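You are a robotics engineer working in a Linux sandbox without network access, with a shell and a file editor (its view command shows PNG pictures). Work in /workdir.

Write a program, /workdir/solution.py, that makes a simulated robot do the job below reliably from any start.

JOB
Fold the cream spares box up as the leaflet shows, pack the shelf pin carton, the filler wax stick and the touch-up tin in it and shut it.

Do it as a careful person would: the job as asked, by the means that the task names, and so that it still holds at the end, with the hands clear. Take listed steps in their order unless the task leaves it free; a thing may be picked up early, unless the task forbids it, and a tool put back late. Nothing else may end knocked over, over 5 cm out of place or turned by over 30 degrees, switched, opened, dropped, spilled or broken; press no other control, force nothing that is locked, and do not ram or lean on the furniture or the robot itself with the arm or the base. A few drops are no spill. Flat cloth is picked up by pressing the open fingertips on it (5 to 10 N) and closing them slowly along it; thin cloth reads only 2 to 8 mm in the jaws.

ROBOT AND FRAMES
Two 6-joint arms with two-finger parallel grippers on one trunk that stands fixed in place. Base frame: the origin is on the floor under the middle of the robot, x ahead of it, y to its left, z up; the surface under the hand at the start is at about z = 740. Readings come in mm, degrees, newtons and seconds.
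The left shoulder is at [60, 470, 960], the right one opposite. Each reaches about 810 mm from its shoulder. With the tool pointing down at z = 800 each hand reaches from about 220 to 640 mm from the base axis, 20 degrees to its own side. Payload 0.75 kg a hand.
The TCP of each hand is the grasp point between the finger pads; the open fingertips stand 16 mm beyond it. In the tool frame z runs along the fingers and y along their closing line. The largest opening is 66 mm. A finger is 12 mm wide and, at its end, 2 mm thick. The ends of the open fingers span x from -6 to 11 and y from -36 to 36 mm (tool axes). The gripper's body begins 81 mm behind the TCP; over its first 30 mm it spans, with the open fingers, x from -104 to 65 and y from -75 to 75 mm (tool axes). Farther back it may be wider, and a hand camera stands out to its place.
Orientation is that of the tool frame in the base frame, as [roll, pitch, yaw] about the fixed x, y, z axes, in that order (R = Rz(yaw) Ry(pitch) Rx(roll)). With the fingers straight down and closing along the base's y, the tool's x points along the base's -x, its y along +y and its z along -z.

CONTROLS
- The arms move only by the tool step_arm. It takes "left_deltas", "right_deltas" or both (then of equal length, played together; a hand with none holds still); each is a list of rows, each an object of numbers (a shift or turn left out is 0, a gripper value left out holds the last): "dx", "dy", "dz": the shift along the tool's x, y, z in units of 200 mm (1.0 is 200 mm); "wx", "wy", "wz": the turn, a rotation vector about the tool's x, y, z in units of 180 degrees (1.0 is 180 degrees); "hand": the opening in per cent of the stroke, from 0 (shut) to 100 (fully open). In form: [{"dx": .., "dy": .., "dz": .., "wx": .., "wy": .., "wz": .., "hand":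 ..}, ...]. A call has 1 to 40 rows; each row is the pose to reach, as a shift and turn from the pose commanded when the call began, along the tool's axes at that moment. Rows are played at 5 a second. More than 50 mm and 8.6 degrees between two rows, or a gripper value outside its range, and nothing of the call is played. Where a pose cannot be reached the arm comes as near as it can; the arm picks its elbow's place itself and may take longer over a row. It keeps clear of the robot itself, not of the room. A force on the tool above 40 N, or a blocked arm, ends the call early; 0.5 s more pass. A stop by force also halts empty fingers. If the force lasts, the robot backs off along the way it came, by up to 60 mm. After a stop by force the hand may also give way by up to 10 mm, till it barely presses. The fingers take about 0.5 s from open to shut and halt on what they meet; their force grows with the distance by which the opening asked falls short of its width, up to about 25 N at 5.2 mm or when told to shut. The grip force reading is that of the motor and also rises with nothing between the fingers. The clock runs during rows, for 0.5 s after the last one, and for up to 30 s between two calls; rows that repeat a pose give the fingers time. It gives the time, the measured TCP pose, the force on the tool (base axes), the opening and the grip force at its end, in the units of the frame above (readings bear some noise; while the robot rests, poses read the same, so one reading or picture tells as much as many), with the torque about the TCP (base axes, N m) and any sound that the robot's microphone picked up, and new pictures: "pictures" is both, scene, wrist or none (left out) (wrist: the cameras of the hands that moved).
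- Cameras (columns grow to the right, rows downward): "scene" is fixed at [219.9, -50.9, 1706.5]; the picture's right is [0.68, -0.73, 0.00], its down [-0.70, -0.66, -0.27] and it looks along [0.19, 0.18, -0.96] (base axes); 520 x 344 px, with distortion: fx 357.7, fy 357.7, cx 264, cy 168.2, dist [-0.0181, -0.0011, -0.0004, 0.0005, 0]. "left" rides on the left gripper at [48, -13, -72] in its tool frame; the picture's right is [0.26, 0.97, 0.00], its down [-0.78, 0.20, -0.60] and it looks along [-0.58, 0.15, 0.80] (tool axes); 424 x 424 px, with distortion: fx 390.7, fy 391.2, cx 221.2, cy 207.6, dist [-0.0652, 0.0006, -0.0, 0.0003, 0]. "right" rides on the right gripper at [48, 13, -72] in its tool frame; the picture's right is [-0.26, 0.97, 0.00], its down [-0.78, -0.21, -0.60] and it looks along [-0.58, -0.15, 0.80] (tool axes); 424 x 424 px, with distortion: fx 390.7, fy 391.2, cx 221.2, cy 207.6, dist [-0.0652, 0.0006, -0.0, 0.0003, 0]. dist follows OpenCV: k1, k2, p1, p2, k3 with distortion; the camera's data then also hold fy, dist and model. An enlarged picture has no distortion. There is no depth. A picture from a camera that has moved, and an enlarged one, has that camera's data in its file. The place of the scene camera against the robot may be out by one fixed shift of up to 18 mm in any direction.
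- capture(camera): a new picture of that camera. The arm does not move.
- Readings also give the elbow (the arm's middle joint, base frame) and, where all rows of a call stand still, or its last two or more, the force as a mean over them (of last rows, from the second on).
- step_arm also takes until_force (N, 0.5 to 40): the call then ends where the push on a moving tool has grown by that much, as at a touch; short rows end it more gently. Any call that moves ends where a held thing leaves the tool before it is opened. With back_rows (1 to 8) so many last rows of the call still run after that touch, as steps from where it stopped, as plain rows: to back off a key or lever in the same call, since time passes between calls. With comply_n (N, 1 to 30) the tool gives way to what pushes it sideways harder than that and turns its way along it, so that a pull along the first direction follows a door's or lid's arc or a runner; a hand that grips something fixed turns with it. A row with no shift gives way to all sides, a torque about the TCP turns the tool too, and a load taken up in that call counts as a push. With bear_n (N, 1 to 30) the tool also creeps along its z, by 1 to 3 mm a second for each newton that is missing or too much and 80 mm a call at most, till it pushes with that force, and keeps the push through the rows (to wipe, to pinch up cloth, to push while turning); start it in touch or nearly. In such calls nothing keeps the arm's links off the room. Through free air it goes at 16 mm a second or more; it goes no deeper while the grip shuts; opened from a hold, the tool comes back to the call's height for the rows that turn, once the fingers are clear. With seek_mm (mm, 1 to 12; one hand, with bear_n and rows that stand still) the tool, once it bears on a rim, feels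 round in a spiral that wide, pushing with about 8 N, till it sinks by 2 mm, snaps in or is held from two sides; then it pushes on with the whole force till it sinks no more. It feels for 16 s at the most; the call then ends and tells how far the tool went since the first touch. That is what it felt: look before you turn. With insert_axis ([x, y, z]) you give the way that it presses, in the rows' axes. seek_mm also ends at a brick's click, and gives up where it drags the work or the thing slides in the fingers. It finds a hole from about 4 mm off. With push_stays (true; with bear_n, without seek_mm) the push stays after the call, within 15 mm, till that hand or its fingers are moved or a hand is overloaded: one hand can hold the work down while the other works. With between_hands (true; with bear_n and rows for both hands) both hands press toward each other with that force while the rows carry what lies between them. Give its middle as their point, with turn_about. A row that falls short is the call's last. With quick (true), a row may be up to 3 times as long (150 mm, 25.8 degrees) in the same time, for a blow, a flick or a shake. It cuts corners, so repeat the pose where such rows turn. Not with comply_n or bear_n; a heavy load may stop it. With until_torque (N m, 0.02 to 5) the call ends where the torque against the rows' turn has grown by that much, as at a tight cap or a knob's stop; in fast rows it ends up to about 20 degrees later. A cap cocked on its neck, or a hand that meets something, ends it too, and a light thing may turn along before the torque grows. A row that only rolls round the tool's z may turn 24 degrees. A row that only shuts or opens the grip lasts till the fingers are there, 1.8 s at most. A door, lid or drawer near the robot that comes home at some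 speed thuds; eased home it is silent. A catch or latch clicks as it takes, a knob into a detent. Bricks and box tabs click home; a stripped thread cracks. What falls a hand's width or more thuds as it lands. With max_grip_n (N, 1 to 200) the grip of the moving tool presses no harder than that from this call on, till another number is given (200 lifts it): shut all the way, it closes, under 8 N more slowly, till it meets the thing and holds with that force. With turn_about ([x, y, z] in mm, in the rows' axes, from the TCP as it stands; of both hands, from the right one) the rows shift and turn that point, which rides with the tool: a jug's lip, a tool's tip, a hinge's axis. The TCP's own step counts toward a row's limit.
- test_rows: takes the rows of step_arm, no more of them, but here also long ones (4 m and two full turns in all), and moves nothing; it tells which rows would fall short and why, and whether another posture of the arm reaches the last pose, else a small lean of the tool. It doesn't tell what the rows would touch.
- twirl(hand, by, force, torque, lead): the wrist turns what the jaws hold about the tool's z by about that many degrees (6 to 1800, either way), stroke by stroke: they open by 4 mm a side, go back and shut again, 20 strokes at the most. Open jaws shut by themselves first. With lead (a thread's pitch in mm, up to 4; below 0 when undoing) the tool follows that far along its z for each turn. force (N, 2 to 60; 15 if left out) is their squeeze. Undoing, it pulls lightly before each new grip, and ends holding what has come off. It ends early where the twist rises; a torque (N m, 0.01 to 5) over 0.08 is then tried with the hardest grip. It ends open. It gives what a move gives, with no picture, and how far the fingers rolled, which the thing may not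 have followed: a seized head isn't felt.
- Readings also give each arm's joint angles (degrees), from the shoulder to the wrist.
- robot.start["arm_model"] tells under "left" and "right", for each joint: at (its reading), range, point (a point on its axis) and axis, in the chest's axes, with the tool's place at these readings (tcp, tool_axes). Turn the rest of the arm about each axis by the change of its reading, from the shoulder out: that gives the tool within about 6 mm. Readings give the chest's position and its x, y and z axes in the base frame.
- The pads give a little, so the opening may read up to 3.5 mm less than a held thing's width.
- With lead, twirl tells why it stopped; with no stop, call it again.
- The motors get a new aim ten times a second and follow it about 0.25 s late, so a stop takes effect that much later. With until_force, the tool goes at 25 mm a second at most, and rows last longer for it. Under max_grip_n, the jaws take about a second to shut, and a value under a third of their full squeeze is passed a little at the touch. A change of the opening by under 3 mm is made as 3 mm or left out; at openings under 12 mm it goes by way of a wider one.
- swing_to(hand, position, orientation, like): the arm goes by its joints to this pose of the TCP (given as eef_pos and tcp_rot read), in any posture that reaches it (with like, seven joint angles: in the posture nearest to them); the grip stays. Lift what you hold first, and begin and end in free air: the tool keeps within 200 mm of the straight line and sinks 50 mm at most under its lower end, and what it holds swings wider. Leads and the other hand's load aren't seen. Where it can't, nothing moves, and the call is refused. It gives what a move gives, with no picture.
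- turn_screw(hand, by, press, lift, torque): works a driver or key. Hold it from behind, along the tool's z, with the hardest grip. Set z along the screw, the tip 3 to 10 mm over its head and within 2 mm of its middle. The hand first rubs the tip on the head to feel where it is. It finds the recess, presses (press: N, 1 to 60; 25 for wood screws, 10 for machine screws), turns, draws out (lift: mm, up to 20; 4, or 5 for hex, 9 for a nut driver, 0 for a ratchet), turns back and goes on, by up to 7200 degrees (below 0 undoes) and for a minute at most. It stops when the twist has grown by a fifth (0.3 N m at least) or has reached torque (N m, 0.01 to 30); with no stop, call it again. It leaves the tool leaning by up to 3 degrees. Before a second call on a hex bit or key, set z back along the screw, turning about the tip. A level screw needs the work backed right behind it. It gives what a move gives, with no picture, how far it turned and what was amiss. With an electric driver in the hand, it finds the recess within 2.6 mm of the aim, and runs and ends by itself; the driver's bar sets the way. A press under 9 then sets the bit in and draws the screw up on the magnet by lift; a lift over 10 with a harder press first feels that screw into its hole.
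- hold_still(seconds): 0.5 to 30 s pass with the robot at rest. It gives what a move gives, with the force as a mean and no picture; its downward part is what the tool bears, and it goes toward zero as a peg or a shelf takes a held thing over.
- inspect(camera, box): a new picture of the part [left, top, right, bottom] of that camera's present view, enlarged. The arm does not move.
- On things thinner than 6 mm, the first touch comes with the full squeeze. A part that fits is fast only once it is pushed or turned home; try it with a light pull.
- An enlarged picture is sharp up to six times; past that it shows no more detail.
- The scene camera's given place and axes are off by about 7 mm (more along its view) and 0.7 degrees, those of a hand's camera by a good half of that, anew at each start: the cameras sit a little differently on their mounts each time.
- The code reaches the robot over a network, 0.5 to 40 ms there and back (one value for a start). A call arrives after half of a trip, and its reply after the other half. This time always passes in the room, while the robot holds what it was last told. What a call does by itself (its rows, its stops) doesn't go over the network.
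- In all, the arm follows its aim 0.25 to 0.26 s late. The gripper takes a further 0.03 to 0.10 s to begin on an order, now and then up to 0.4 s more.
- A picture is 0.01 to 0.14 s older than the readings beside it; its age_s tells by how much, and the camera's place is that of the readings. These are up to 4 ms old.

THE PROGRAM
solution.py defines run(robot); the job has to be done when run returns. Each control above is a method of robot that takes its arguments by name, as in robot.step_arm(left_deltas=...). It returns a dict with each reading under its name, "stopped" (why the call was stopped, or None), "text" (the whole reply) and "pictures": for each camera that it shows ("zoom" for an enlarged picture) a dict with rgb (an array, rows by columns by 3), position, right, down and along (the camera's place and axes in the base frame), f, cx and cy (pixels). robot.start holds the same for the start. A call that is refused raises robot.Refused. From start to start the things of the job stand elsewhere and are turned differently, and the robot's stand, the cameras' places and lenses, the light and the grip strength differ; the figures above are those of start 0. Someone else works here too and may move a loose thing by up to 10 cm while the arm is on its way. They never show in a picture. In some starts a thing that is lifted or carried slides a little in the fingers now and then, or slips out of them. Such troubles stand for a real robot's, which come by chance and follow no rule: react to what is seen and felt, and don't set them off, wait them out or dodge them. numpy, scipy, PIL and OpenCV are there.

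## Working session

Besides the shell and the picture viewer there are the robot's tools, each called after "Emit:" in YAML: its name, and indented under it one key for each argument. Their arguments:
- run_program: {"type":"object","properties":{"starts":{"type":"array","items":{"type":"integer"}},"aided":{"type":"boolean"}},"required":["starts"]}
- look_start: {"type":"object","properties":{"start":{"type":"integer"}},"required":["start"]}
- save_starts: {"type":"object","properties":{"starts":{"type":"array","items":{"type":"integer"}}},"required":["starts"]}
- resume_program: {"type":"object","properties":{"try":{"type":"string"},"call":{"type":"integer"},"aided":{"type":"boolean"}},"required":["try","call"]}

Start 0 reads:
clock: 0.0
left_eef_pos: [312.4, 314.3, 1001.6]
left_tcp_rot: [179.4, -0.9, 179.9]
left_force: [-0.3, 0.3, 0.1]
left_wrist_torque: [-0.03, 0.01, -0.01]
left_gripper_width: 65.9
left_finger_force: 0.1
left_joint angles: [31.7, -9.8, 0.0, 112.2, 0.0, 78.8, 31.5]
left_elbow: [67.0, 465.8, 1266.0]
right_eef_pos: [286.0, -2.6, 941.5]
right_tcp_rot: [-178.8, -0.6, -179.6]
right_force: [-0.8, -0.7, 0.9]
right_wrist_torque: [0.04, 0.01, -0.02]
right_gripper_width: 65.9
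right_finger_force: 0.0
right_joint angles: [64.2, 36.2, 0.0, 58.8, 0.0, 86.4, 63.7]
right_elbow: [158.1, -267.1, 1167.0]
chest position: [-0.0, 0.1, 959.9]
chest axes: [[1.0, 0.0, 0.0], [0.0, 1.0, 0.0], [0.0, 0.0, 1.0]]
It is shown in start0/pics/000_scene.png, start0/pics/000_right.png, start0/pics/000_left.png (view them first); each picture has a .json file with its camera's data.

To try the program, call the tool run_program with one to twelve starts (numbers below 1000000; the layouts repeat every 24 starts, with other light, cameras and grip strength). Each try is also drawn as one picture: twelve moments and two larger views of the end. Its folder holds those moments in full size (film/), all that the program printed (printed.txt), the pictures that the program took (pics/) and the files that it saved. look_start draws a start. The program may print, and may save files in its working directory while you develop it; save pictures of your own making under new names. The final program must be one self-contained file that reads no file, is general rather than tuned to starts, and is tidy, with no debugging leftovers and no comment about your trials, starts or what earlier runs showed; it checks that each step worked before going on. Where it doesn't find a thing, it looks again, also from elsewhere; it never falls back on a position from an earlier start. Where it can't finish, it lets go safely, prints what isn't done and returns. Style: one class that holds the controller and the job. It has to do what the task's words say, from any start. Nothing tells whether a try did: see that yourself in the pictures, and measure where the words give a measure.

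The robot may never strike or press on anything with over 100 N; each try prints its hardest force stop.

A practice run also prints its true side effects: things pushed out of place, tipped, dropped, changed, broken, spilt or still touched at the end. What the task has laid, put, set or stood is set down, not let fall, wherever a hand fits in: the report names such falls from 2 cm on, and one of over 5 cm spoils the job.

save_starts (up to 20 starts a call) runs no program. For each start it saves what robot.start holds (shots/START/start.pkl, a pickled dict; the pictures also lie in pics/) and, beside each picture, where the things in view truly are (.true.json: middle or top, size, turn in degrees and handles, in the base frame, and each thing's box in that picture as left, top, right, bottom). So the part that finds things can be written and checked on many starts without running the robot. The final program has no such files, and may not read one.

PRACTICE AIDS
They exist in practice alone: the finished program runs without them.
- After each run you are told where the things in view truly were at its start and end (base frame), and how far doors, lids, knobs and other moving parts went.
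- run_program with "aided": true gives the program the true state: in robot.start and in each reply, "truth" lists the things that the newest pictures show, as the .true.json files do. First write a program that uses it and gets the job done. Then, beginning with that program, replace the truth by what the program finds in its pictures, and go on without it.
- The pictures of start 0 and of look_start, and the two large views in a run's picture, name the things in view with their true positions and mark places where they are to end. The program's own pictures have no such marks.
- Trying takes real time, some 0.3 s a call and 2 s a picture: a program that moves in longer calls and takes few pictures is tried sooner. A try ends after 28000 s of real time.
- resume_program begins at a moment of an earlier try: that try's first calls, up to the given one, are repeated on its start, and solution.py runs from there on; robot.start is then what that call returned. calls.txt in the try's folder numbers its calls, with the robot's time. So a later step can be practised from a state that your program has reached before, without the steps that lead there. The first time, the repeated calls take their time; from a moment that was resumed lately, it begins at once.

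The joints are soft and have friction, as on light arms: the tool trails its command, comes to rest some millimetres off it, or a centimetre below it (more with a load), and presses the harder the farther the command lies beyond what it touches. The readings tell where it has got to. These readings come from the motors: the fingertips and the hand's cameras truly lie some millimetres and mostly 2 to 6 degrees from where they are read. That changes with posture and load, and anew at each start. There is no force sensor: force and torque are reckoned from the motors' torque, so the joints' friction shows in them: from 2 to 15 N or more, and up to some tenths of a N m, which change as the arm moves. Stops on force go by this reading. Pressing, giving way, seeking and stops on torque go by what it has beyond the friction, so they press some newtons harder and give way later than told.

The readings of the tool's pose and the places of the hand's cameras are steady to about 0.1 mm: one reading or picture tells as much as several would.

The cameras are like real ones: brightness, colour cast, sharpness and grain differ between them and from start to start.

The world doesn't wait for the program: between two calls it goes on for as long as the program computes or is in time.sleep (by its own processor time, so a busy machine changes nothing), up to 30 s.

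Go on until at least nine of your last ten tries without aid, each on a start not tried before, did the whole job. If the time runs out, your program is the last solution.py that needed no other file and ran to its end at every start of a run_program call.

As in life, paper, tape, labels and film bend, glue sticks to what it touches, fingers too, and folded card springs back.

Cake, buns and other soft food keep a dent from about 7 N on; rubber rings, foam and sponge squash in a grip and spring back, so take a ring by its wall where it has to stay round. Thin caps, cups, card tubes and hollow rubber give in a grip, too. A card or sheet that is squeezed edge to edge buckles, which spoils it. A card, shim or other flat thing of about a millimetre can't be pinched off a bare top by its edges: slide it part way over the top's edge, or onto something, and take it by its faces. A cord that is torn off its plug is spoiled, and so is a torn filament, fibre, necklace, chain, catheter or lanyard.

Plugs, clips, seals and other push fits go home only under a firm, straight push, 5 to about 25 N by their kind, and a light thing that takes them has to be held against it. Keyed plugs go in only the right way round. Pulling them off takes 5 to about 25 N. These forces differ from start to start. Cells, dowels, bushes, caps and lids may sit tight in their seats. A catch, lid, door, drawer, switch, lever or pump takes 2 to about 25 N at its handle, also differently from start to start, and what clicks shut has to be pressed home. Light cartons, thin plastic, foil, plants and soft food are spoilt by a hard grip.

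```bash
cd /workdir; ls -laR . | head -50; cat start0/pics/*.json; nproc; free -g; python3 -V
```

```text
.:
total 16
drwxr-xr-x  4 agent agent 4096 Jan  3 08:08 .
drwxr-xr-x 22 root  root  4096 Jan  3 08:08 ..
drwxr-xr-x  2 agent agent 4096 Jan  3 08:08 pics
drwxr-xr-x  3 agent agent 4096 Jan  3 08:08 start0

./pics:
total 8
drwxr-xr-x 2 agent agent 4096 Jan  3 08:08 .
drwxr-xr-x 4 agent agent 4096 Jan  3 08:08 ..

./start0:
total 12
drwxr-xr-x 3 agent agent 4096 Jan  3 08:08 .
drwxr-xr-x 4 agent agent 4096 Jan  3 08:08 ..
drwxr-xr-x 2 agent agent 4096 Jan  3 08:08 pics

./start0/pics:
total 816
drwxr-xr-x 2 agent agent   4096 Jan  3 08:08 .
drwxr-xr-x 3 agent agent   4096 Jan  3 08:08 ..
-rw-r--r-- 1 agent agent    268 Jan  1  1970 000_left.json
-rw-r--r-- 1 agent agent 249621 Jan  1  1970 000_left.png
-rw-r--r-- 1 agent agent    272 Jan  1  1970 000_right.json
-rw-r--r-- 1 agent agent 267810 Jan  1  1970 000_right.png
-rw-r--r-- 1 agent agent    274 Jan  1  1970 000_scene.json
-rw-r--r-- 1 agent agent 291354 Jan  1  1970 000_scene.png
{"position": [264.5, 301.0, 1075.9], "right": [-0.2541, 0.967, 0.0146], "down": [0.7857, 0.1976, 0.5862], "along": [0.564, 0.1604, -0.81], "f": 390.7, "cx": 221.2, "cy": 207.6, "fy": 391.2, "dist": [-0.0652, 0.0006, -0.0, 0.0003, 0], "model": "radial", "age_s": 0.042}{"position": [238.6, 10.4, 1015.1], "right": [0.2485, 0.9684, -0.0237], "down": [0.7831, -0.1864, 0.5933], "along": [0.5701, -0.166, -0.8046], "f": 390.7, "cx": 221.2, "cy": 207.6, "fy": 391.2, "dist": [-0.0652, 0.0006, -0.0, 0.0003, 0], "model": "radial", "age_s": 0.047}{"position": [219.9, -50.9, 1706.5], "right": [0.6824, -0.731, 0.0], "down": [-0.7048, -0.6579, -0.2654], "along": [0.194, 0.1811, -0.9641], "f": 357.7, "cx": 264.0, "cy": 168.2, "fy": 357.7, "dist": [-0.0181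, -0.0011, -0.0004, 0.0005, 0], "model": "radial", "age_s": 0.083}2
               total        used        free      shared  buff/cache   available
Mem:               3           0           3           0           0           3
Swap:              0           0           0
Python 3.13.15
```

View /workdir/start0/pics/000_scene.png

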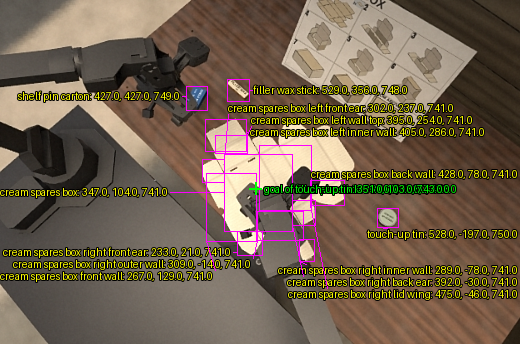

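View /workdir/start0/pics/000_right.png

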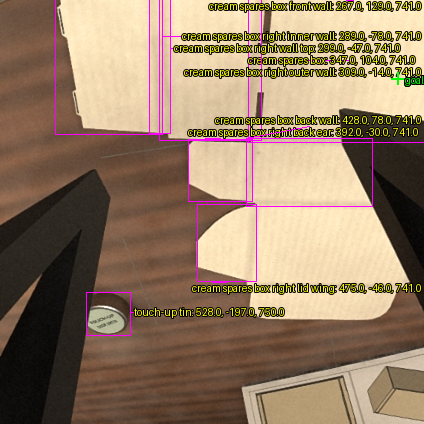

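View /workdir/start0/pics/000_left.png

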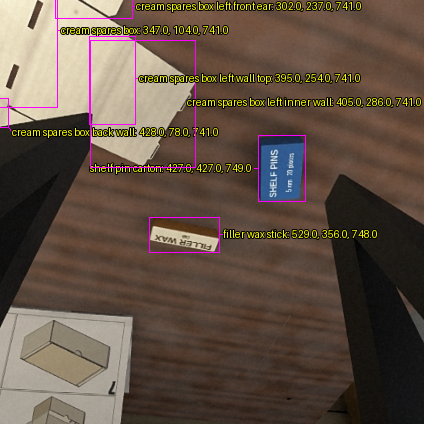

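Emit:
save_starts:
  starts: [0,1,2,3,4,5,6,7,8,9,10,11]

```text
shots/0: start.pkl, pics/000_scene.true.json, pics/000_right.true.json, pics/000_left.true.json
shots/1: start.pkl, pics/000_scene.true.json, pics/000_right.true.json, pics/000_left.true.json
shots/2: start.pkl, pics/000_scene.true.json, pics/000_right.true.json, pics/000_left.true.json
shots/3: start.pkl, pics/000_scene.true.json, pics/000_right.true.json, pics/000_left.true.json
shots/4: start.pkl, pics/000_scene.true.json, pics/000_right.true.json, pics/000_left.true.json
shots/5: start.pkl, pics/000_scene.true.json, pics/000_right.true.json, pics/000_left.true.json
shots/6: start.pkl, pics/000_scene.true.json, pics/000_right.true.json, pics/000_left.true.json
shots/7: start.pkl, pics/000_scene.true.json, pics/000_right.true.json, pics/000_left.true.json
shots/8: start.pkl, pics/000_scene.true.json, pics/000_right.true.json, pics/000_left.true.json
shots/9: start.pkl, pics/000_scene.true.json, pics/000_right.true.json, pics/000_left.true.json
shots/10: start.pkl, pics/000_scene.true.json, pics/000_right.true.json, pics/000_left.true.json
shots/11: start.pkl, pics/000_scene.true.json, pics/000_right.true.json, pics/000_left.true.json
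```

Emit:
look_start:
  start: 1

```text
clock: 0.0
left_eef_pos: [316.6, 160.1, 1062.1]
left_tcp_rot: [179.0, -0.8, 179.9]
left_force: [-0.4, 0.4, -0.3]
left_wrist_torque: [-0.03, 0.03, 0.0]
left_gripper_width: 66.0
left_finger_force: 0.0
left_joint angles: [50.4, 9.3, 0.0, 77.7, 0.0, 94.3, 50.2]
left_elbow: [128.0, 386.9, 1246.1]
right_eef_pos: [277.1, -78.6, 1041.0]
right_tcp_rot: [-178.9, -0.7, -179.6]
right_force: [-0.7, 0.3, 0.0]
right_wrist_torque: [-0.01, 0.0, 0.0]
right_gripper_width: 66.0
right_finger_force: 0.1
right_joint angles: [60.9, 18.6, 0.0, 68.5, 0.1, 94.2, 60.5]
right_elbow: [134.1, -336.9, 1225.1]
chest position: [-0.1, -0.0, 960.0]
chest axes: [[1.0, 0.0004, 0.0], [-0.0004, 1.0, 0.0], [0.0, 0.0, 1.0]]
pictures: runs/002_start1/pics/000_scene.png, runs/002_start1/pics/000_right.png, runs/002_start1/pics/000_left.png
```

```bash
cd /workdir; cat shots/0/pics/000_scene.true.json; echo; python3 -c "
import pickle
d=pickle.load(open('shots/0/start.pkl','rb'))
for k,v in d.items():
    if k=='pictures':
        for c,p in v.items(): print(c,{a:(b if a!='rgb' else b.shape) for a,b in p.items()})
    else: print(k,v)
"; pip list 2>/dev/null; which gcc g++ cc
```

```text
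{"time_s": 0.0, "things": [{"name": "cream spares box", "centre": [347.0, 104.0, 741.0], "size": [186.0, 108.0, 3.0], "yaw": -108.0, "tilt": 0, "foot_top_z": [740.0, 743.0], "box": [224, 154, 292, 231]}, {"name": "shelf pin carton", "centre": [427.0, 427.0, 749.0], "size": [62.0, 40.0, 18.0], "yaw": -161.0, "tilt": 0, "foot_top_z": [740.0, 758.0], "box": [186, 86, 207, 110]}, {"name": "cream spares box inside", "top": [351.0, 103.0, 743.0], "size": [142.0, 81.0], "yaw": -108.0}, {"name": "filler wax stick", "centre": [529.0, 356.0, 748.0], "size": [72.0, 20.0, 17.0], "yaw": -90.0, "tilt": 0, "foot_top_z": [740.0, 757.0], "box": [227, 79, 249, 101]}, {"name": "touch-up tin", "centre": [528.0, -197.0, 750.0], "size": [49.0, 49.0, 20.0], "yaw": 102.0, "tilt": 0, "foot_top_z": [740.0, 759.0], "box": [377, 208, 398, 227]}, {"name": "cream spares box right outer wall", "centre": [309.0, -14.0, 741.0], "moves": "turns", "axis": [-0.95, 0.3, 0.0], "pivot": [319.0, 15.0, 741.0], "now": -0.0, "shut_open": [90.0, 0.0], "box": [257, 211, 303, 240]}, {"name": "cream spares box right wall top", "centre": [299.0, -47.0, 741.0], "moves": "turns", "axis": [-0.95, 0.3, 0.0], "pivot": [300.0, -43.0, 741.0], "now": 0.0, "shut_open": [90.0, 0.0]}, {"name": "cream spares box right front ear", "centre": [233.0, 21.0, 741.0], "handles": [[232.0, 2.0, 741.0]], "moves": "turns", "axis": [-0.95, 0.3, 0.0], "pivot": [239.0, 44.0, 741.0], "now": -0.0, "shut_open": [90.0, 0.0], "box": [237, 231, 262, 255]}, {"name": "cream spares box right inner wall", "centre": [289.0, -78.0, 741.0], "handles": [[282.0, -99.0, 741.0]], "moves": "turns", "axis": [-0.95, 0.3, 0.0], "pivot": [298.0, -50.0, 741.0], "now": 0.0, "shut_open": [90.0, 0.0], "box": [299, 239, 314, 261]}, {"name": "cream spares box right back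 ear", "centre": [392.0, -30.0, 741.0], "handles": [[383.0, -46.0, 741.0]], "moves": "turns", "axis": [-0.95, 0.3, 0.0], "pivot": [401.0, -8.0, 741.0], "now": 0.0, "shut_open": [90.0, 0.0], "box": [292, 200, 315, 225]}, {"name": "cream spares box front wall", "centre": [267.0, 129.0, 741.0], "moves": "turns", "axis": [0.3, 0.95, 0.0], "pivot": [295.0, 120.0, 741.0], "now": 0.0, "shut_open": [90.0, 0.0], "box": [206, 173, 256, 241]}, {"name": "cream spares box back wall", "centre": [428.0, 78.0, 741.0], "moves": "turns", "axis": [-0.3, -0.95, 0.0], "pivot": [398.0, 88.0, 741.0], "now": -0.0, "shut_open": [90.0, 0.0], "box": [259, 145, 311, 210]}, {"name": "cream spares box left front ear", "centre": [302.0, 237.0, 741.0], "handles": [[311.0, 254.0, 741.0]], "moves": "turns", "axis": [0.95, -0.3, 0.0], "pivot": [293.0, 215.0, 741.0], "now": -0.0, "shut_open": [90.0, 0.0], "box": [202, 159, 224, 182]}, {"name": "cream spares box left inner wall", "centre": [405.0, 286.0, 741.0], "handles": [[411.0, 307.0, 741.0]], "moves": "turns", "axis": [0.95, -0.3, 0.0], "pivot": [396.0, 258.0, 741.0], "now": 0.0, "shut_open": [90.0, 0.0], "box": [205, 119, 246, 151]}, {"name": "cream spares box left wall top", "centre": [395.0, 254.0, 741.0], "moves": "turns", "axis": [0.95, -0.3, 0.0], "pivot": [394.0, 251.0, 741.0], "now": 0.0, "shut_open": [90.0, 0.0], "box": [215, 135, 247, 153]}, {"name": "cream spares box right lid wing", "centre": [475.0, -46.0, 741.0], "handles": [[479.0, -70.0, 741.0]], "moves": "turns", "axis": [-0.95, 0.3, 0.0], "pivot": [480.0, -24.0, 741.0], "now": 0.0, "shut_open": [90.0, 0.0], "box": [310, 180, 344, 205]}]}
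stopped None
text clock: 0.0
left_eef_pos: [312.4, 314.3, 1001.6]
left_tcp_rot: [179.4, -0.9, 179.9]
left_force: [-0.3, 0.3, 0.1]
left_wrist_torque: [-0.03, 0.01, -0.01]
left_gripper_width: 65.9
left_finger_force: 0.1
left_joint angles: [31.7, -9.8, 0.0, 112.2, 0.0, 78.8, 31.5]
left_elbow: [67.0, 465.8, 1266.0]
right_eef_pos: [286.0, -2.6, 941.5]
right_tcp_rot: [-178.8, -0.6, -179.6]
right_force: [-0.8, -0.7, 0.9]
right_wrist_torque: [0.04, 0.01, -0.02]
right_gripper_width: 65.9
right_finger_force: 0.0
right_joint angles: [64.2, 36.2, 0.0, 58.8, 0.0, 86.4, 63.7]
right_elbow: [158.1, -267.1, 1167.0]
chest position: [-0.0, 0.1, 959.9]
chest axes: [[1.0, 0.0, 0.0], [0.0, 1.0, 0.0], [0.0, 0.0, 1.0]]
clock 0.0
left_eef_pos [312.4, 314.3, 1001.6]
left_tcp_rot [179.4, -0.9, 179.9]
left_force [-0.3, 0.3, 0.1]
left_wrist_torque [-0.03, 0.01, -0.01]
left_gripper_width 65.9
left_finger_force 0.1
left_joint angles [31.7, -9.8, 0.0, 112.2, 0.0, 78.8, 31.5]
left_elbow [67.0, 465.8, 1266.0]
right_eef_pos [286.0, -2.6, 941.5]
right_tcp_rot [-178.8, -0.6, -179.6]
right_force [-0.8, -0.7, 0.9]
right_wrist_torque [0.04, 0.01, -0.02]
right_gripper_width 65.9
right_finger_force 0.0
right_joint angles [64.2, 36.2, 0.0, 58.8, 0.0, 86.4, 63.7]
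right_elbow [158.1, -267.1, 1167.0]
chest position [-0.0, 0.1, 959.9]
chest axes [[1.0, 0.0, 0.0], [0.0, 1.0, 0.0], [0.0, 0.0, 1.0]]
scene {'position': array([ 219.9,  -50.9, 1706.5]), 'right': array([ 0.6824, -0.731 ,  0.    ]), 'down': array([-0.7048, -0.6579, -0.2654]), 'along': array([ 0.194 ,  0.1811, -0.9641]), 'f': 357.7, 'cx': 264.0, 'cy': 168.2, 'fy': 357.7, 'dist': array([-0.0181, -0.0011, -0.0004,  0.0005,  0.    ]), 'model': 'radial', 'age_s': 0.083, 'rgb': (344, 520, 3)}
right {'position': array([ 238.6,   10.4, 1015.1]), 'right': array([ 0.2485,  0.9684, -0.0237]), 'down': array([ 0.7831, -0.1864,  0.5933]), 'along': array([ 0.5701, -0.166 , -0.8046]), 'f': 390.7, 'cx': 221.2, 'cy': 207.6, 'fy': 391.2, 'dist': array([-0.0652,  0.0006, -0.    ,  0.0003,  0.    ]), 'model': 'radial', 'age_s': 0.047, 'rgb': (424, 424, 3)}
left {'position': array([ 264.5,  301. , 1075.9]), 'right': array([-0.2541,  0.967 ,  0.0146]), 'down': array([0.7857, 0.1976, 0.5862]), 'along': array([ 0.564 ,  0.1604, -0.81  ]), 'f': 390.7, 'cx': 221.2, 'cy': 207.6, 'fy': 391.2, 'dist': array([-0.0652,  0.0006, -0.    ,  0.0003,  0.    ]), 'model': 'radial', 'age_s': 0.042, 'rgb': (424, 424, 3)}
arm_model {'left': {'at': [31.69, -9.78, 0.0, 112.18, -0.05, 78.76, 31.54], 'range': [[-175.0, 175.0], [-104.0, 70.0], [0.0, 0.0], [2.0, 178.0], [-175.0, 175.0], [-105.0, 126.0], [-175.0, 175.0]], 'point': [[60.0, 470.0, -48.0], [60.0, 470.0, 0.0], [60.0, 470.0, 0.0], [66.6, 466.0, 305.8], [232.8, 363.3, 262.8], [315.9, 312.0, 241.4], [314.1, 313.2, 136.6]], 'axis': [[0.0, 0.0, -1.0], [0.5254, 0.8509, 0.0], [0.0, 0.0, 0.0], [0.5254, 0.8509, 0.0], [-0.831, 0.5131, 0.2147], [0.5255, 0.8508, 0.0008], [0.0168, -0.0113, 0.9998]], 'slides': [False, False, False, False, False, False, False], 'tcp': [312.6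, 314.3, 41.7], 'tool_axes': [[-0.9999, 0.0021, 0.016], [0.0022, 0.9999, 0.0113], [-0.016, 0.0113, -0.9998]]}, 'right': {'at': [64.2, 36.16, 0.0, 58.78, 0.01, 86.42, 63.73], 'range': [[-175.0, 175.0], [-104.0, 70.0], [0.0, 0.0], [2.0, 178.0], [-175.0, 175.0], [-105.0, 126.0], [-175.0, 175.0]], 'point': [[60.0, -470.0, -48.1], [60.0, -470.0, 0.0], [60.0, -470.0, 0.0], [158.0, -267.4, 207.1], [244.7, -88.0, 189.9], [288.1, 1.7, 181.3], [287.0, -0.5, 76.6]], 'axis': [[0.0, 0.0, 1.0], [-0.9003, 0.4353, 0.0], [0.0, 0.0, 0.0], [-0.9003, 0.4353, 0.0], [0.4337, 0.897, -0.086], [-0.9003, 0.4353, 0.0001], [-0.0104, -0.0212, -0.9997]], 'slides': [False, False, False, False, False, False, False], 'tcp': [286.1, -2.5, -18.4], 'tool_axes': [[-0.9999, -0.0072, 0.0097], [-0.0074, 0.9997, -0.0212], [-0.0096, -0.0212, -0.9997]]}}which: no gcc in (/usr/local/sbin:/usr/local/bin:/usr/sbin:/usr/bin:/sbin:/bin)
which: no g++ in (/usr/local/sbin:/usr/local/bin:/usr/sbin:/usr/bin:/sbin:/bin)
which: no cc in (/usr/local/sbin:/usr/local/bin:/usr/sbin:/usr/bin:/sbin:/bin)
```

```bash
cd /workdir; mkdir -p tmp; python3 -c "
from PIL import Image
for k in range(2):
  W=Image.new('RGB',(780*2,516*3))
  for i in range(6):
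    im=Image.open(f'shots/{i+6*k}/pics/000_scene.png').resize((780,516),Image.LANCZOS)
    W.paste(im,((i%2)*780,(i//2)*516))
  W.save(f'tmp/m{k}.png')
"
```

```text
(no output)
```

View /workdir/tmp/m0.png

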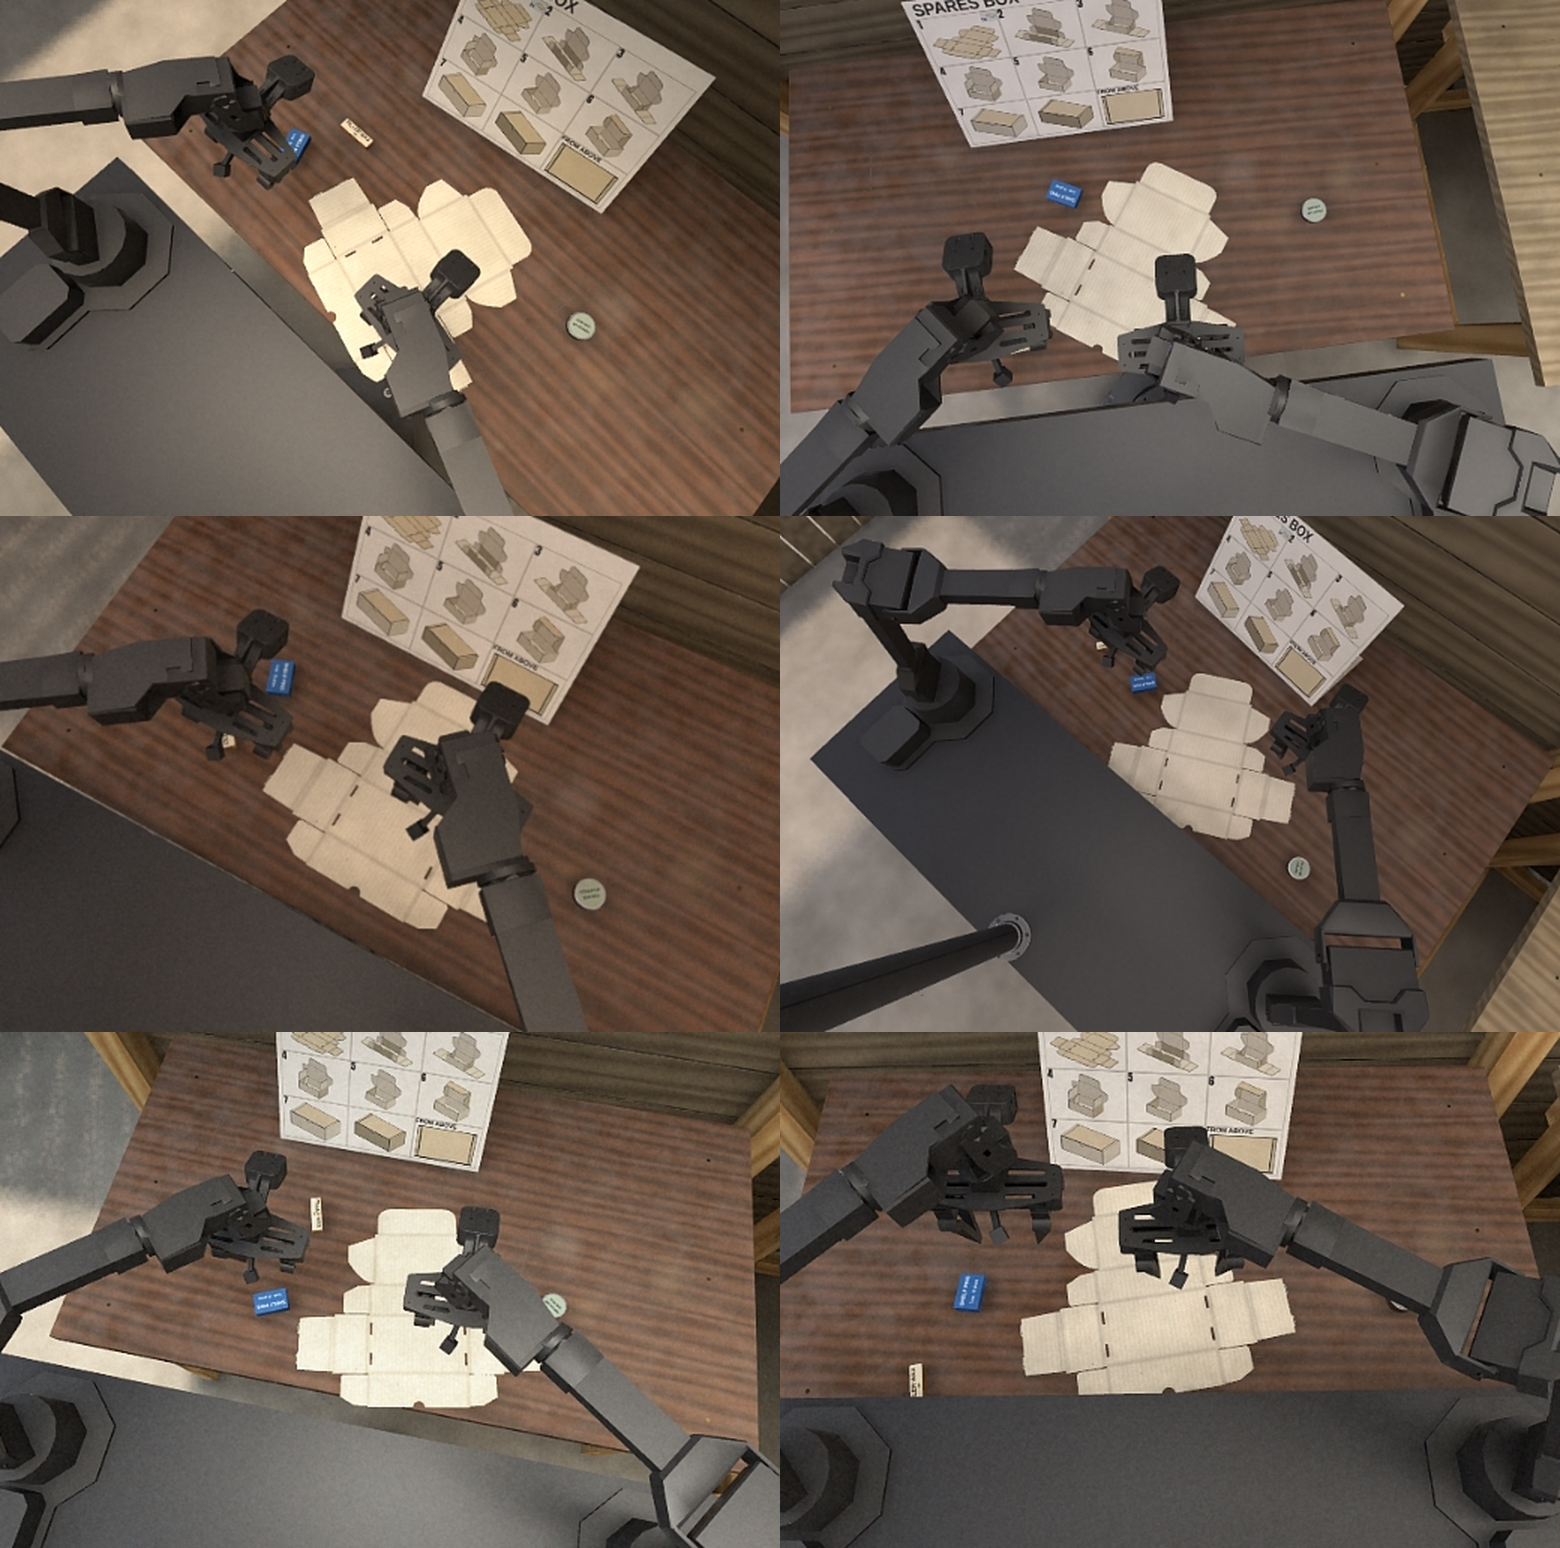

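View /workdir/tmp/m1.png

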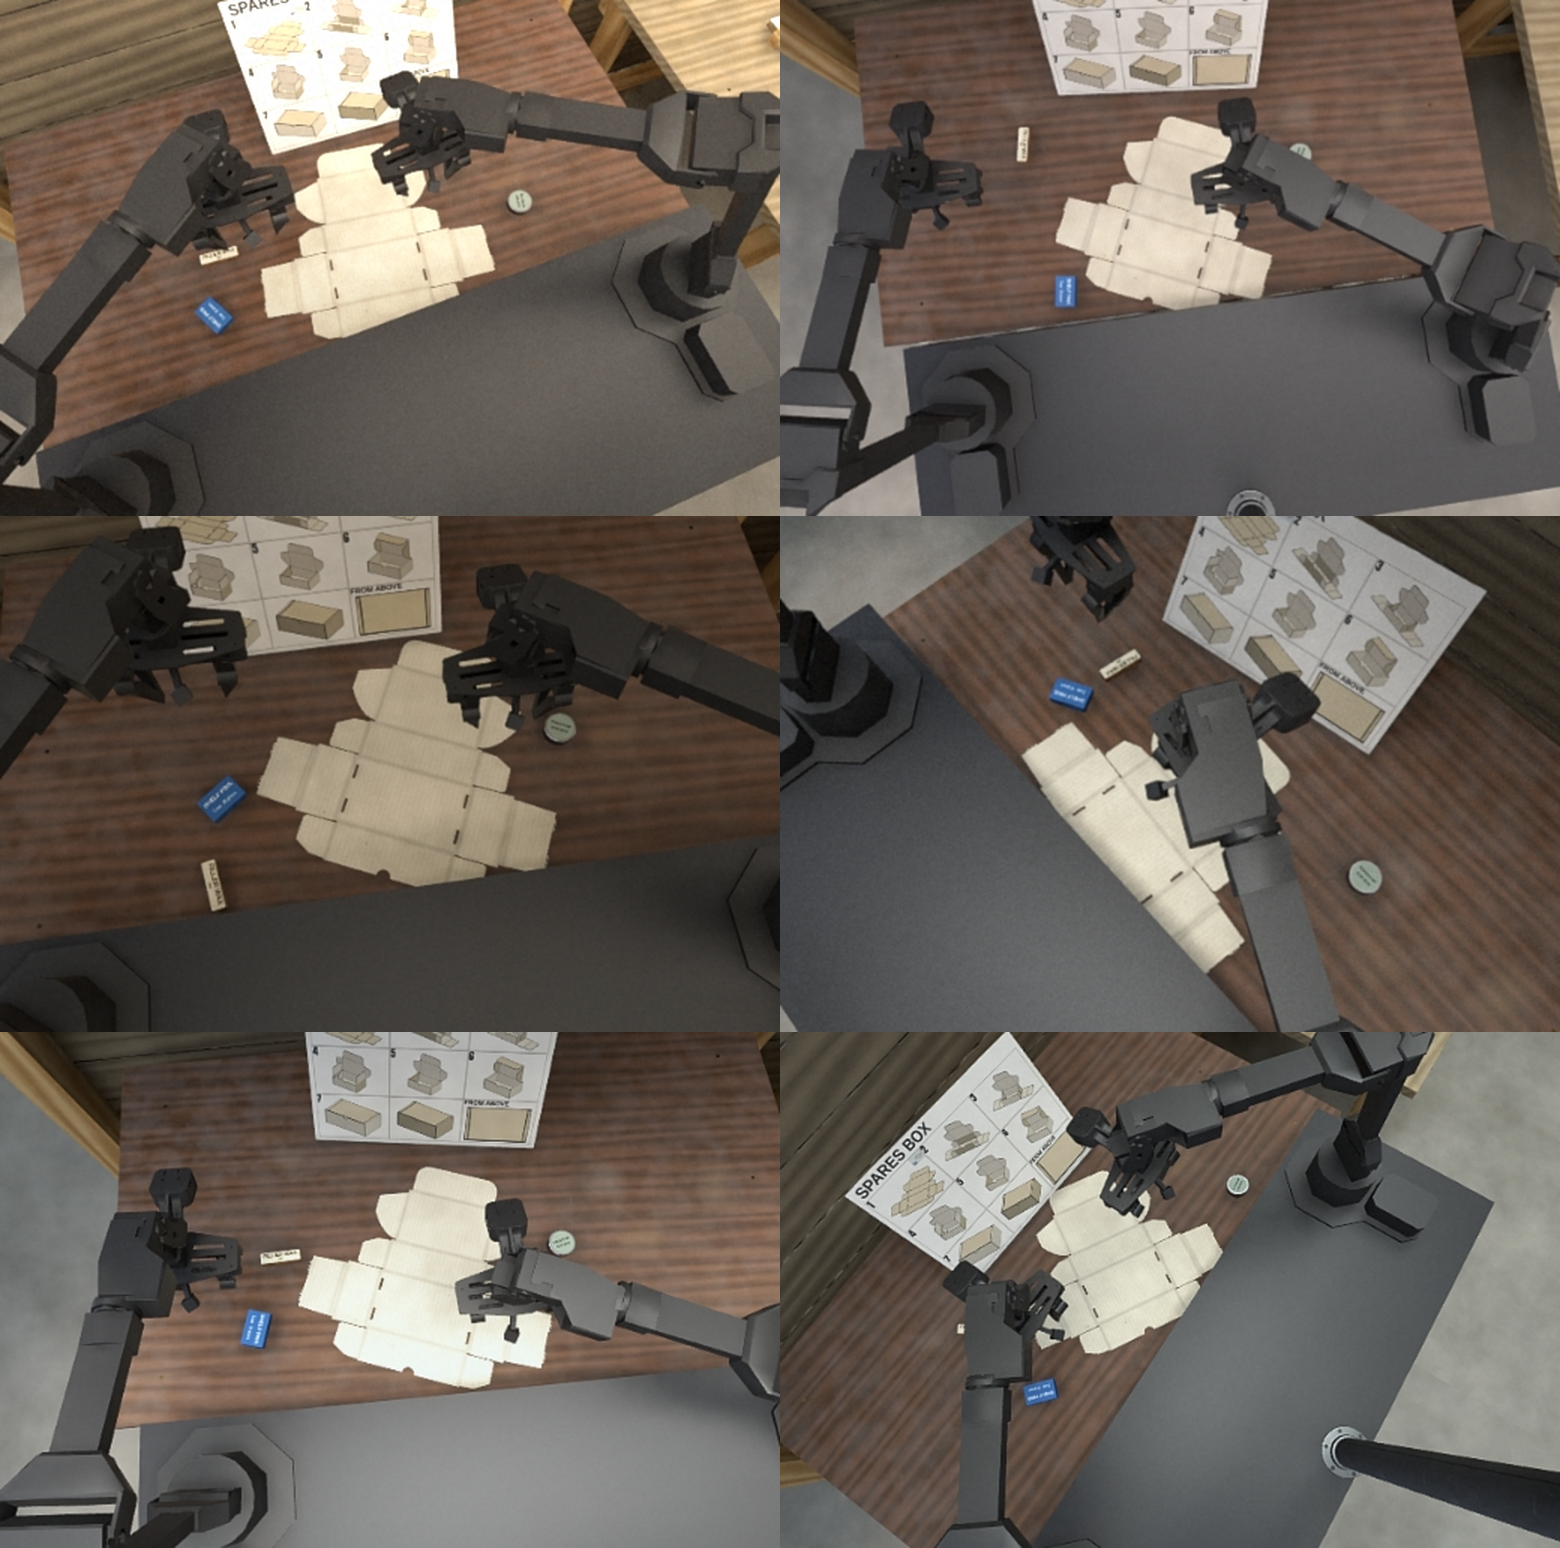

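Emit:
save_starts:
  starts: [12,13,14,15,16,17,18,19,20,21,22,23]

```text
shots/12: start.pkl, pics/000_scene.true.json, pics/000_right.true.json, pics/000_left.true.json
shots/13: start.pkl, pics/000_scene.true.json, pics/000_right.true.json, pics/000_left.true.json
shots/14: start.pkl, pics/000_scene.true.json, pics/000_right.true.json, pics/000_left.true.json
shots/15: start.pkl, pics/000_scene.true.json, pics/000_right.true.json, pics/000_left.true.json
shots/16: start.pkl, pics/000_scene.true.json, pics/000_right.true.json, pics/000_left.true.json
shots/17: start.pkl, pics/000_scene.true.json, pics/000_right.true.json, pics/000_left.true.json
shots/18: start.pkl, pics/000_scene.true.json, pics/000_right.true.json, pics/000_left.true.json
shots/19: start.pkl, pics/000_scene.true.json, pics/000_right.true.json, pics/000_left.true.json
shots/20: start.pkl, pics/000_scene.true.json, pics/000_right.true.json, pics/000_left.true.json
shots/21: start.pkl, pics/000_scene.true.json, pics/000_right.true.json, pics/000_left.true.json
shots/22: start.pkl, pics/000_scene.true.json, pics/000_right.true.json, pics/000_left.true.json
shots/23: start.pkl, pics/000_scene.true.json, pics/000_right.true.json, pics/000_left.true.json
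```

```bash
cd /workdir; cat > tmp/tab.py <<'E'
import json,pickle,numpy as np,collections
parts=collections.defaultdict(list)
for s in range(24):
    th={}
    for c in ('scene','left','right'):
        for t in json.load(open(f'shots/{s}/pics/000_{c}.true.json'))['things']: th[t['name']]=t
    d=pickle.load(open(f'shots/{s}/start.pkl','rb'))
    def f(n):
        t=th.get(n)
        return 'none' if t is None else f"{[int(x) for x in t['centre']]} {int(t['yaw'])}"
    b=th['cream spares box']
    print(s,f('cream spares box'),b['size'],'|',f('shelf pin carton'),'|',f('filler wax stick'),'|',f('touch-up tin'),'|',d['pictures']['scene']['position'].round(),d['pictures']['scene']['f'])
    a=np.radians(b['yaw']); R=np.array([[np.cos(a),-np.sin(a),0],[np.sin(a),np.cos(a),0],[0,0,1]])
    for n,t in th.items():
        if 'pivot' in t:
            parts[n].append(np.r_[R.T@(np.array(t['pivot'])-b['centre']),R.T@(np.array(t['centre'])-b['centre']),R.T@np.array(t['axis']),t['shut_open'], R.T@(np.array(t.get('handles',[t['centre']])[0])-b['centre'])])
        elif 'size' in t and 'centre' in t: parts[n].append(t['size'])
        else: parts[n].append(np.r_[R.T@(np.array(t['top'])-b['centre']),t['size']])
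np.set_printoptions(precision=1,suppress=True,linewidth=200)
for n,v in sorted(parts.items()): print(n,len(v),np.mean(v,0),np.std(v,0).max().round(1))
E
python3 tmp/tab.py
```

```text
0 [347, 104, 741] -108 [186.0, 108.0, 3.0] | [427, 427, 749] -161 | [529, 356, 748] -90 | [528, -197, 750] 102 | [ 220.  -51. 1706.] 357.7
1 [375, 33, 741] -123 [186.0, 108.0, 3.0] | [594, 129, 749] 63 | [305, 233, 748] 97 | [497, -361, 750] 95 | [ 282.  -74. 1776.] 343.3
2 [359, -124, 741] -93 [186.0, 108.0, 3.0] | [513, 173, 749] -159 | [388, 208, 748] 42 | [410, -448, 750] -55 | [ 184. -229. 1705.] 396.2
3 [297, -77, 741] -63 [186.0, 108.0, 3.0] | [399, 189, 749] 141 | [425, 324, 748] 144 | [286, -371, 750] -156 | [  99. -175. 1742.] 286.3
4 [348, -81, 741] -79 [186.0, 108.0, 3.0] | [372, 204, 749] 113 | [564, 163, 748] -163 | [463, -315, 750] 54 | [ 123.  -84. 1728.] 360.2
5 [311, 3, 741] -81 [186.0, 108.0, 3.0] | [371, 315, 749] -5 | [212, 380, 748] 9 | [351, -403, 750] -131 | [ -23.  -22. 1740.] 422.5
6 [297, -8, 741] -99 [186.0, 108.0, 3.0] | [319, 308, 749] 29 | [430, 270, 748] -95 | [326, -322, 750] 165 | [  -4.   56. 1695.] 336.0
7 [305, 94, 741] -114 [186.0, 108.0, 3.0] | [244, 304, 749] 172 | [560, 355, 748] 170 | [458, -213, 750] 154 | [ 230.   68. 1755.] 317.9
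8 [316, 17, 741] -114 [186.0, 108.0, 3.0] | [359, 287, 749] -52 | [231, 305, 748] -169 | [399, -236, 750] -118 | [  53.   55. 1676.] 424.6
9 [229, 44, 741] -95 [186.0, 108.0, 3.0] | [328, 294, 749] 118 | [424, 280, 748] 172 | [448, -238, 750] -93 | [ 120. -174. 1675.] 414.8
10 [333, 141, 741] -110 [186.0, 108.0, 3.0] | [327, 438, 749] 164 | [455, 389, 748] -88 | [430, -120, 750] -75 | [ 125.  199. 1743.] 375.9
11 [324, -60, 741] -121 [186.0, 108.0, 3.0] | [341, 224, 749] 48 | [536, 196, 748] -148 | [240, -386, 750] -81 | [  86.  100. 1729.] 312.5
12 [302, 36, 741] -113 [186.0, 108.0, 3.0] | [554, 196, 749] 137 | [236, 247, 748] -5 | [301, -234, 750] 160 | [ 137.  145. 1693.] 376.0
13 [249, -5, 741] -103 [186.0, 108.0, 3.0] | [398, 201, 749] -136 | [388, 337, 748] 40 | [356, -356, 750] -173 | [  99.  189. 1734.] 357.5
14 [332, 31, 741] -101 [186.0, 108.0, 3.0] | [470, 247, 749] 134 | [643, 289, 748] -113 | [561, -172, 750] 103 | [ 281.    0. 1757.] 321.7
15 [328, -24, 741] -96 [186.0, 108.0, 3.0] | [366, 278, 749] -131 | [473, 204, 748] 13 | [400, -280, 750] -66 | [ 165. -246. 2042.] 459.2
16 [379, 48, 741] -99 [186.0, 108.0, 3.0] | [356, 321, 749] -143 | [278, 464, 748] 107 | [565, -248, 750] -10 | [ 119.  109. 1769.] 421.5
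17 [308, 145, 741] -68 [186.0, 108.0, 3.0] | [466, 371, 749] 169 | [572, 372, 748] 31 | [354, -212, 750] 73 | [ 265.  -61. 1720.] 316.5
18 [371, -6, 741] -90 [186.0, 108.0, 3.0] | [312, 276, 749] -107 | [486, 245, 748] 90 | [296, -285, 750] 113 | [ 203. -134. 1743.] 276.7
19 [351, -137, 741] -94 [186.0, 108.0, 3.0] | [322, 257, 749] 22 | [484, 173, 748] 98 | [396, -415, 750] 165 | [ 198. -345. 1718.] 412.2
20 [246, 10, 741] -118 [186.0, 108.0, 3.0] | [506, 189, 749] 130 | [452, 386, 748] 103 | [384, -285, 750] -67 | [ 184.  207. 1739.] 383.0
21 [298, 11, 741] -67 [186.0, 108.0, 3.0] | [244, 342, 749] -59 | [485, 271, 748] 101 | [423, -237, 750] -69 | [  47.  175. 1718.] 290.0
22 [301, -66, 741] -113 [186.0, 108.0, 3.0] | [512, 86, 749] 69 | [438, 330, 748] -161 | [255, -349, 750] -15 | [ 118.  -37. 1815.] 395.6
23 [315, 25, 741] -122 [186.0, 108.0, 3.0] | [257, 312, 749] -82 | [343, 335, 748] 14 | [301, -244, 750] 160 | [ 100.  262. 1734.] 294.9
cream spares box 24 [186. 108.   3.] 0.0
cream spares box back wall 22 [-0.  54.   0.   0.  84.7  0.   1.  -0.   0.  90.   0.   0.  84.7  0. ] 0.6
cream spares box front wall 16 [  0.  -54.    0.   -0.  -84.2   0.   -1.    0.    0.   90.    0.   -0.  -84.2   0. ] 0.6
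cream spares box inside 24 [ -0.1   4.1   2.  142.   81. ] 0.4
cream spares box left back ear 14 [ -89.9   85.4    0.  -113.5   83.1    0.     0.     1.     0.    90.     0.  -131.9   79.2    0. ] 0.8
cream spares box left front ear 10 [ -89.8  -85.3    0.  -113.6  -83.     0.     0.     1.     0.    90.     0.  -131.8  -79.5    0. ] 0.8
cream spares box left inner wall 22 [-161.1    0.1    0.  -191.1    0.     0.     0.     1.     0.    90.     0.  -213.3    0.     0. ] 1.1
cream spares box left lid wing 8 [ -81.8  165.8    0.  -104.1  168.     0.    -0.     1.     0.    90.     0.  -125.8  178.6    0. ] 0.8
cream spares box left outer wall 14 [ -93.3    0.1    0.  -124.    -0.     0.     0.     1.     0.    90.     0.  -124.    -0.     0. ] 0.7
cream spares box left wall top 19 [-154.3    0.     0.  -157.8    0.1    0.     0.     1.     0.    90.     0.  -157.8    0.1    0. ] 0.9
cream spares box lid 10 [  0.2 115.    0.    0.2 167.6   0.    1.   -0.    0.   90.    0.    0.2 167.6   0. ] 1.0
cream spares box right back ear 23 [ 89.9  85.2   0.  113.7  83.1   0.   -0.   -1.    0.   90.    0.  132.   79.2   0. ] 0.8
cream spares box right front ear 17 [ 89.9 -85.4   0.  113.6 -83.3   0.   -0.   -1.    0.   90.    0.  131.9 -79.3   0. ] 0.7
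cream spares box right inner wall 19 [161.2  -0.1   0.  191.1  -0.    0.   -0.   -1.    0.   90.    0.  213.4  -0.    0. ] 0.9
cream spares box right lid wing 17 [ 82.1 165.8   0.  104.5 167.8   0.   -0.   -1.    0.   90.    0.  126.1 178.5   0. ] 0.9
cream spares box right outer wall 24 [ 93.3  -0.1   0.  124.1  -0.2   0.   -0.   -1.    0.   90.    0.  124.1  -0.2   0. ] 0.5
cream spares box right wall top 24 [154.2  -0.1   0.  157.9  -0.2   0.   -0.   -1.    0.   90.    0.  157.9  -0.2   0. ] 0.8
cream spares box tuck flap 4 [  0.4 219.4   0.    0.5 246.6   0.    1.   -0.    0.   90.    0.    0.4 265.9   0. ] 1.3
filler wax stick 24 [72. 20. 17.] 0.0
leaflet 1 [420. 193. 265.] 0.0
shelf pin carton 24 [62. 40. 18.] 0.0
touch-up tin 24 [49. 49. 20.] 0.0
```

```bash
cd /workdir; cat > solution.py <<'E'
import numpy as np, os, sys, time
from scipy.spatial.transform import Rotation as Rot
def rpy(R): return Rot.from_matrix(R).as_euler('xyz',degrees=True)
def frame(z,x):
    z=np.array(z,float); z/=np.linalg.norm(z); x=np.array(x,float); x-=z*(x@z); x/=np.linalg.norm(x)
    return np.c_[x,np.cross(z,x),z]
def run(robot):
    print(os.getcwd(), sys.version)
    print([k for k in robot.start])
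    print([m for m in dir(robot) if not m.startswith('_')])
    def swing(h,p,R):
        try:
            r=robot.swing_to(hand=h,position=[float(x) for x in p],orientation=[float(x) for x in rpy(R)])
            print(p,rpy(R)); print(r['text'])
        except robot.Refused as e: print('refused',e)
    swing('right',[350,-400,1000],frame([0,0,-1],[-1,0,0]))
    swing('left',[520,200,1050],frame([0.4,0,-1],[-1,0,0]))
    r=robot.capture(camera='left'); print(r['text'])
    r=robot.capture(camera='scene'); print(r['text']); print(r.keys())
    for b in ([0,0,212,212],[212,0,424,212],[0,212,212,424],[212,212,424,424]):
        r=robot.inspect(camera='left',box=b); print(r['text']); print({k:(v if k!='rgb' else v.shape) for k,v in r['pictures']['zoom'].items()})
    r=robot.inspect(camera='scene',box=[190,105,370,275])
    print({k:(v if k!='rgb' else v.shape) for k,v in r['pictures']['zoom'].items()})
    print(r['truth'])
E
```

```text
(no output)
```

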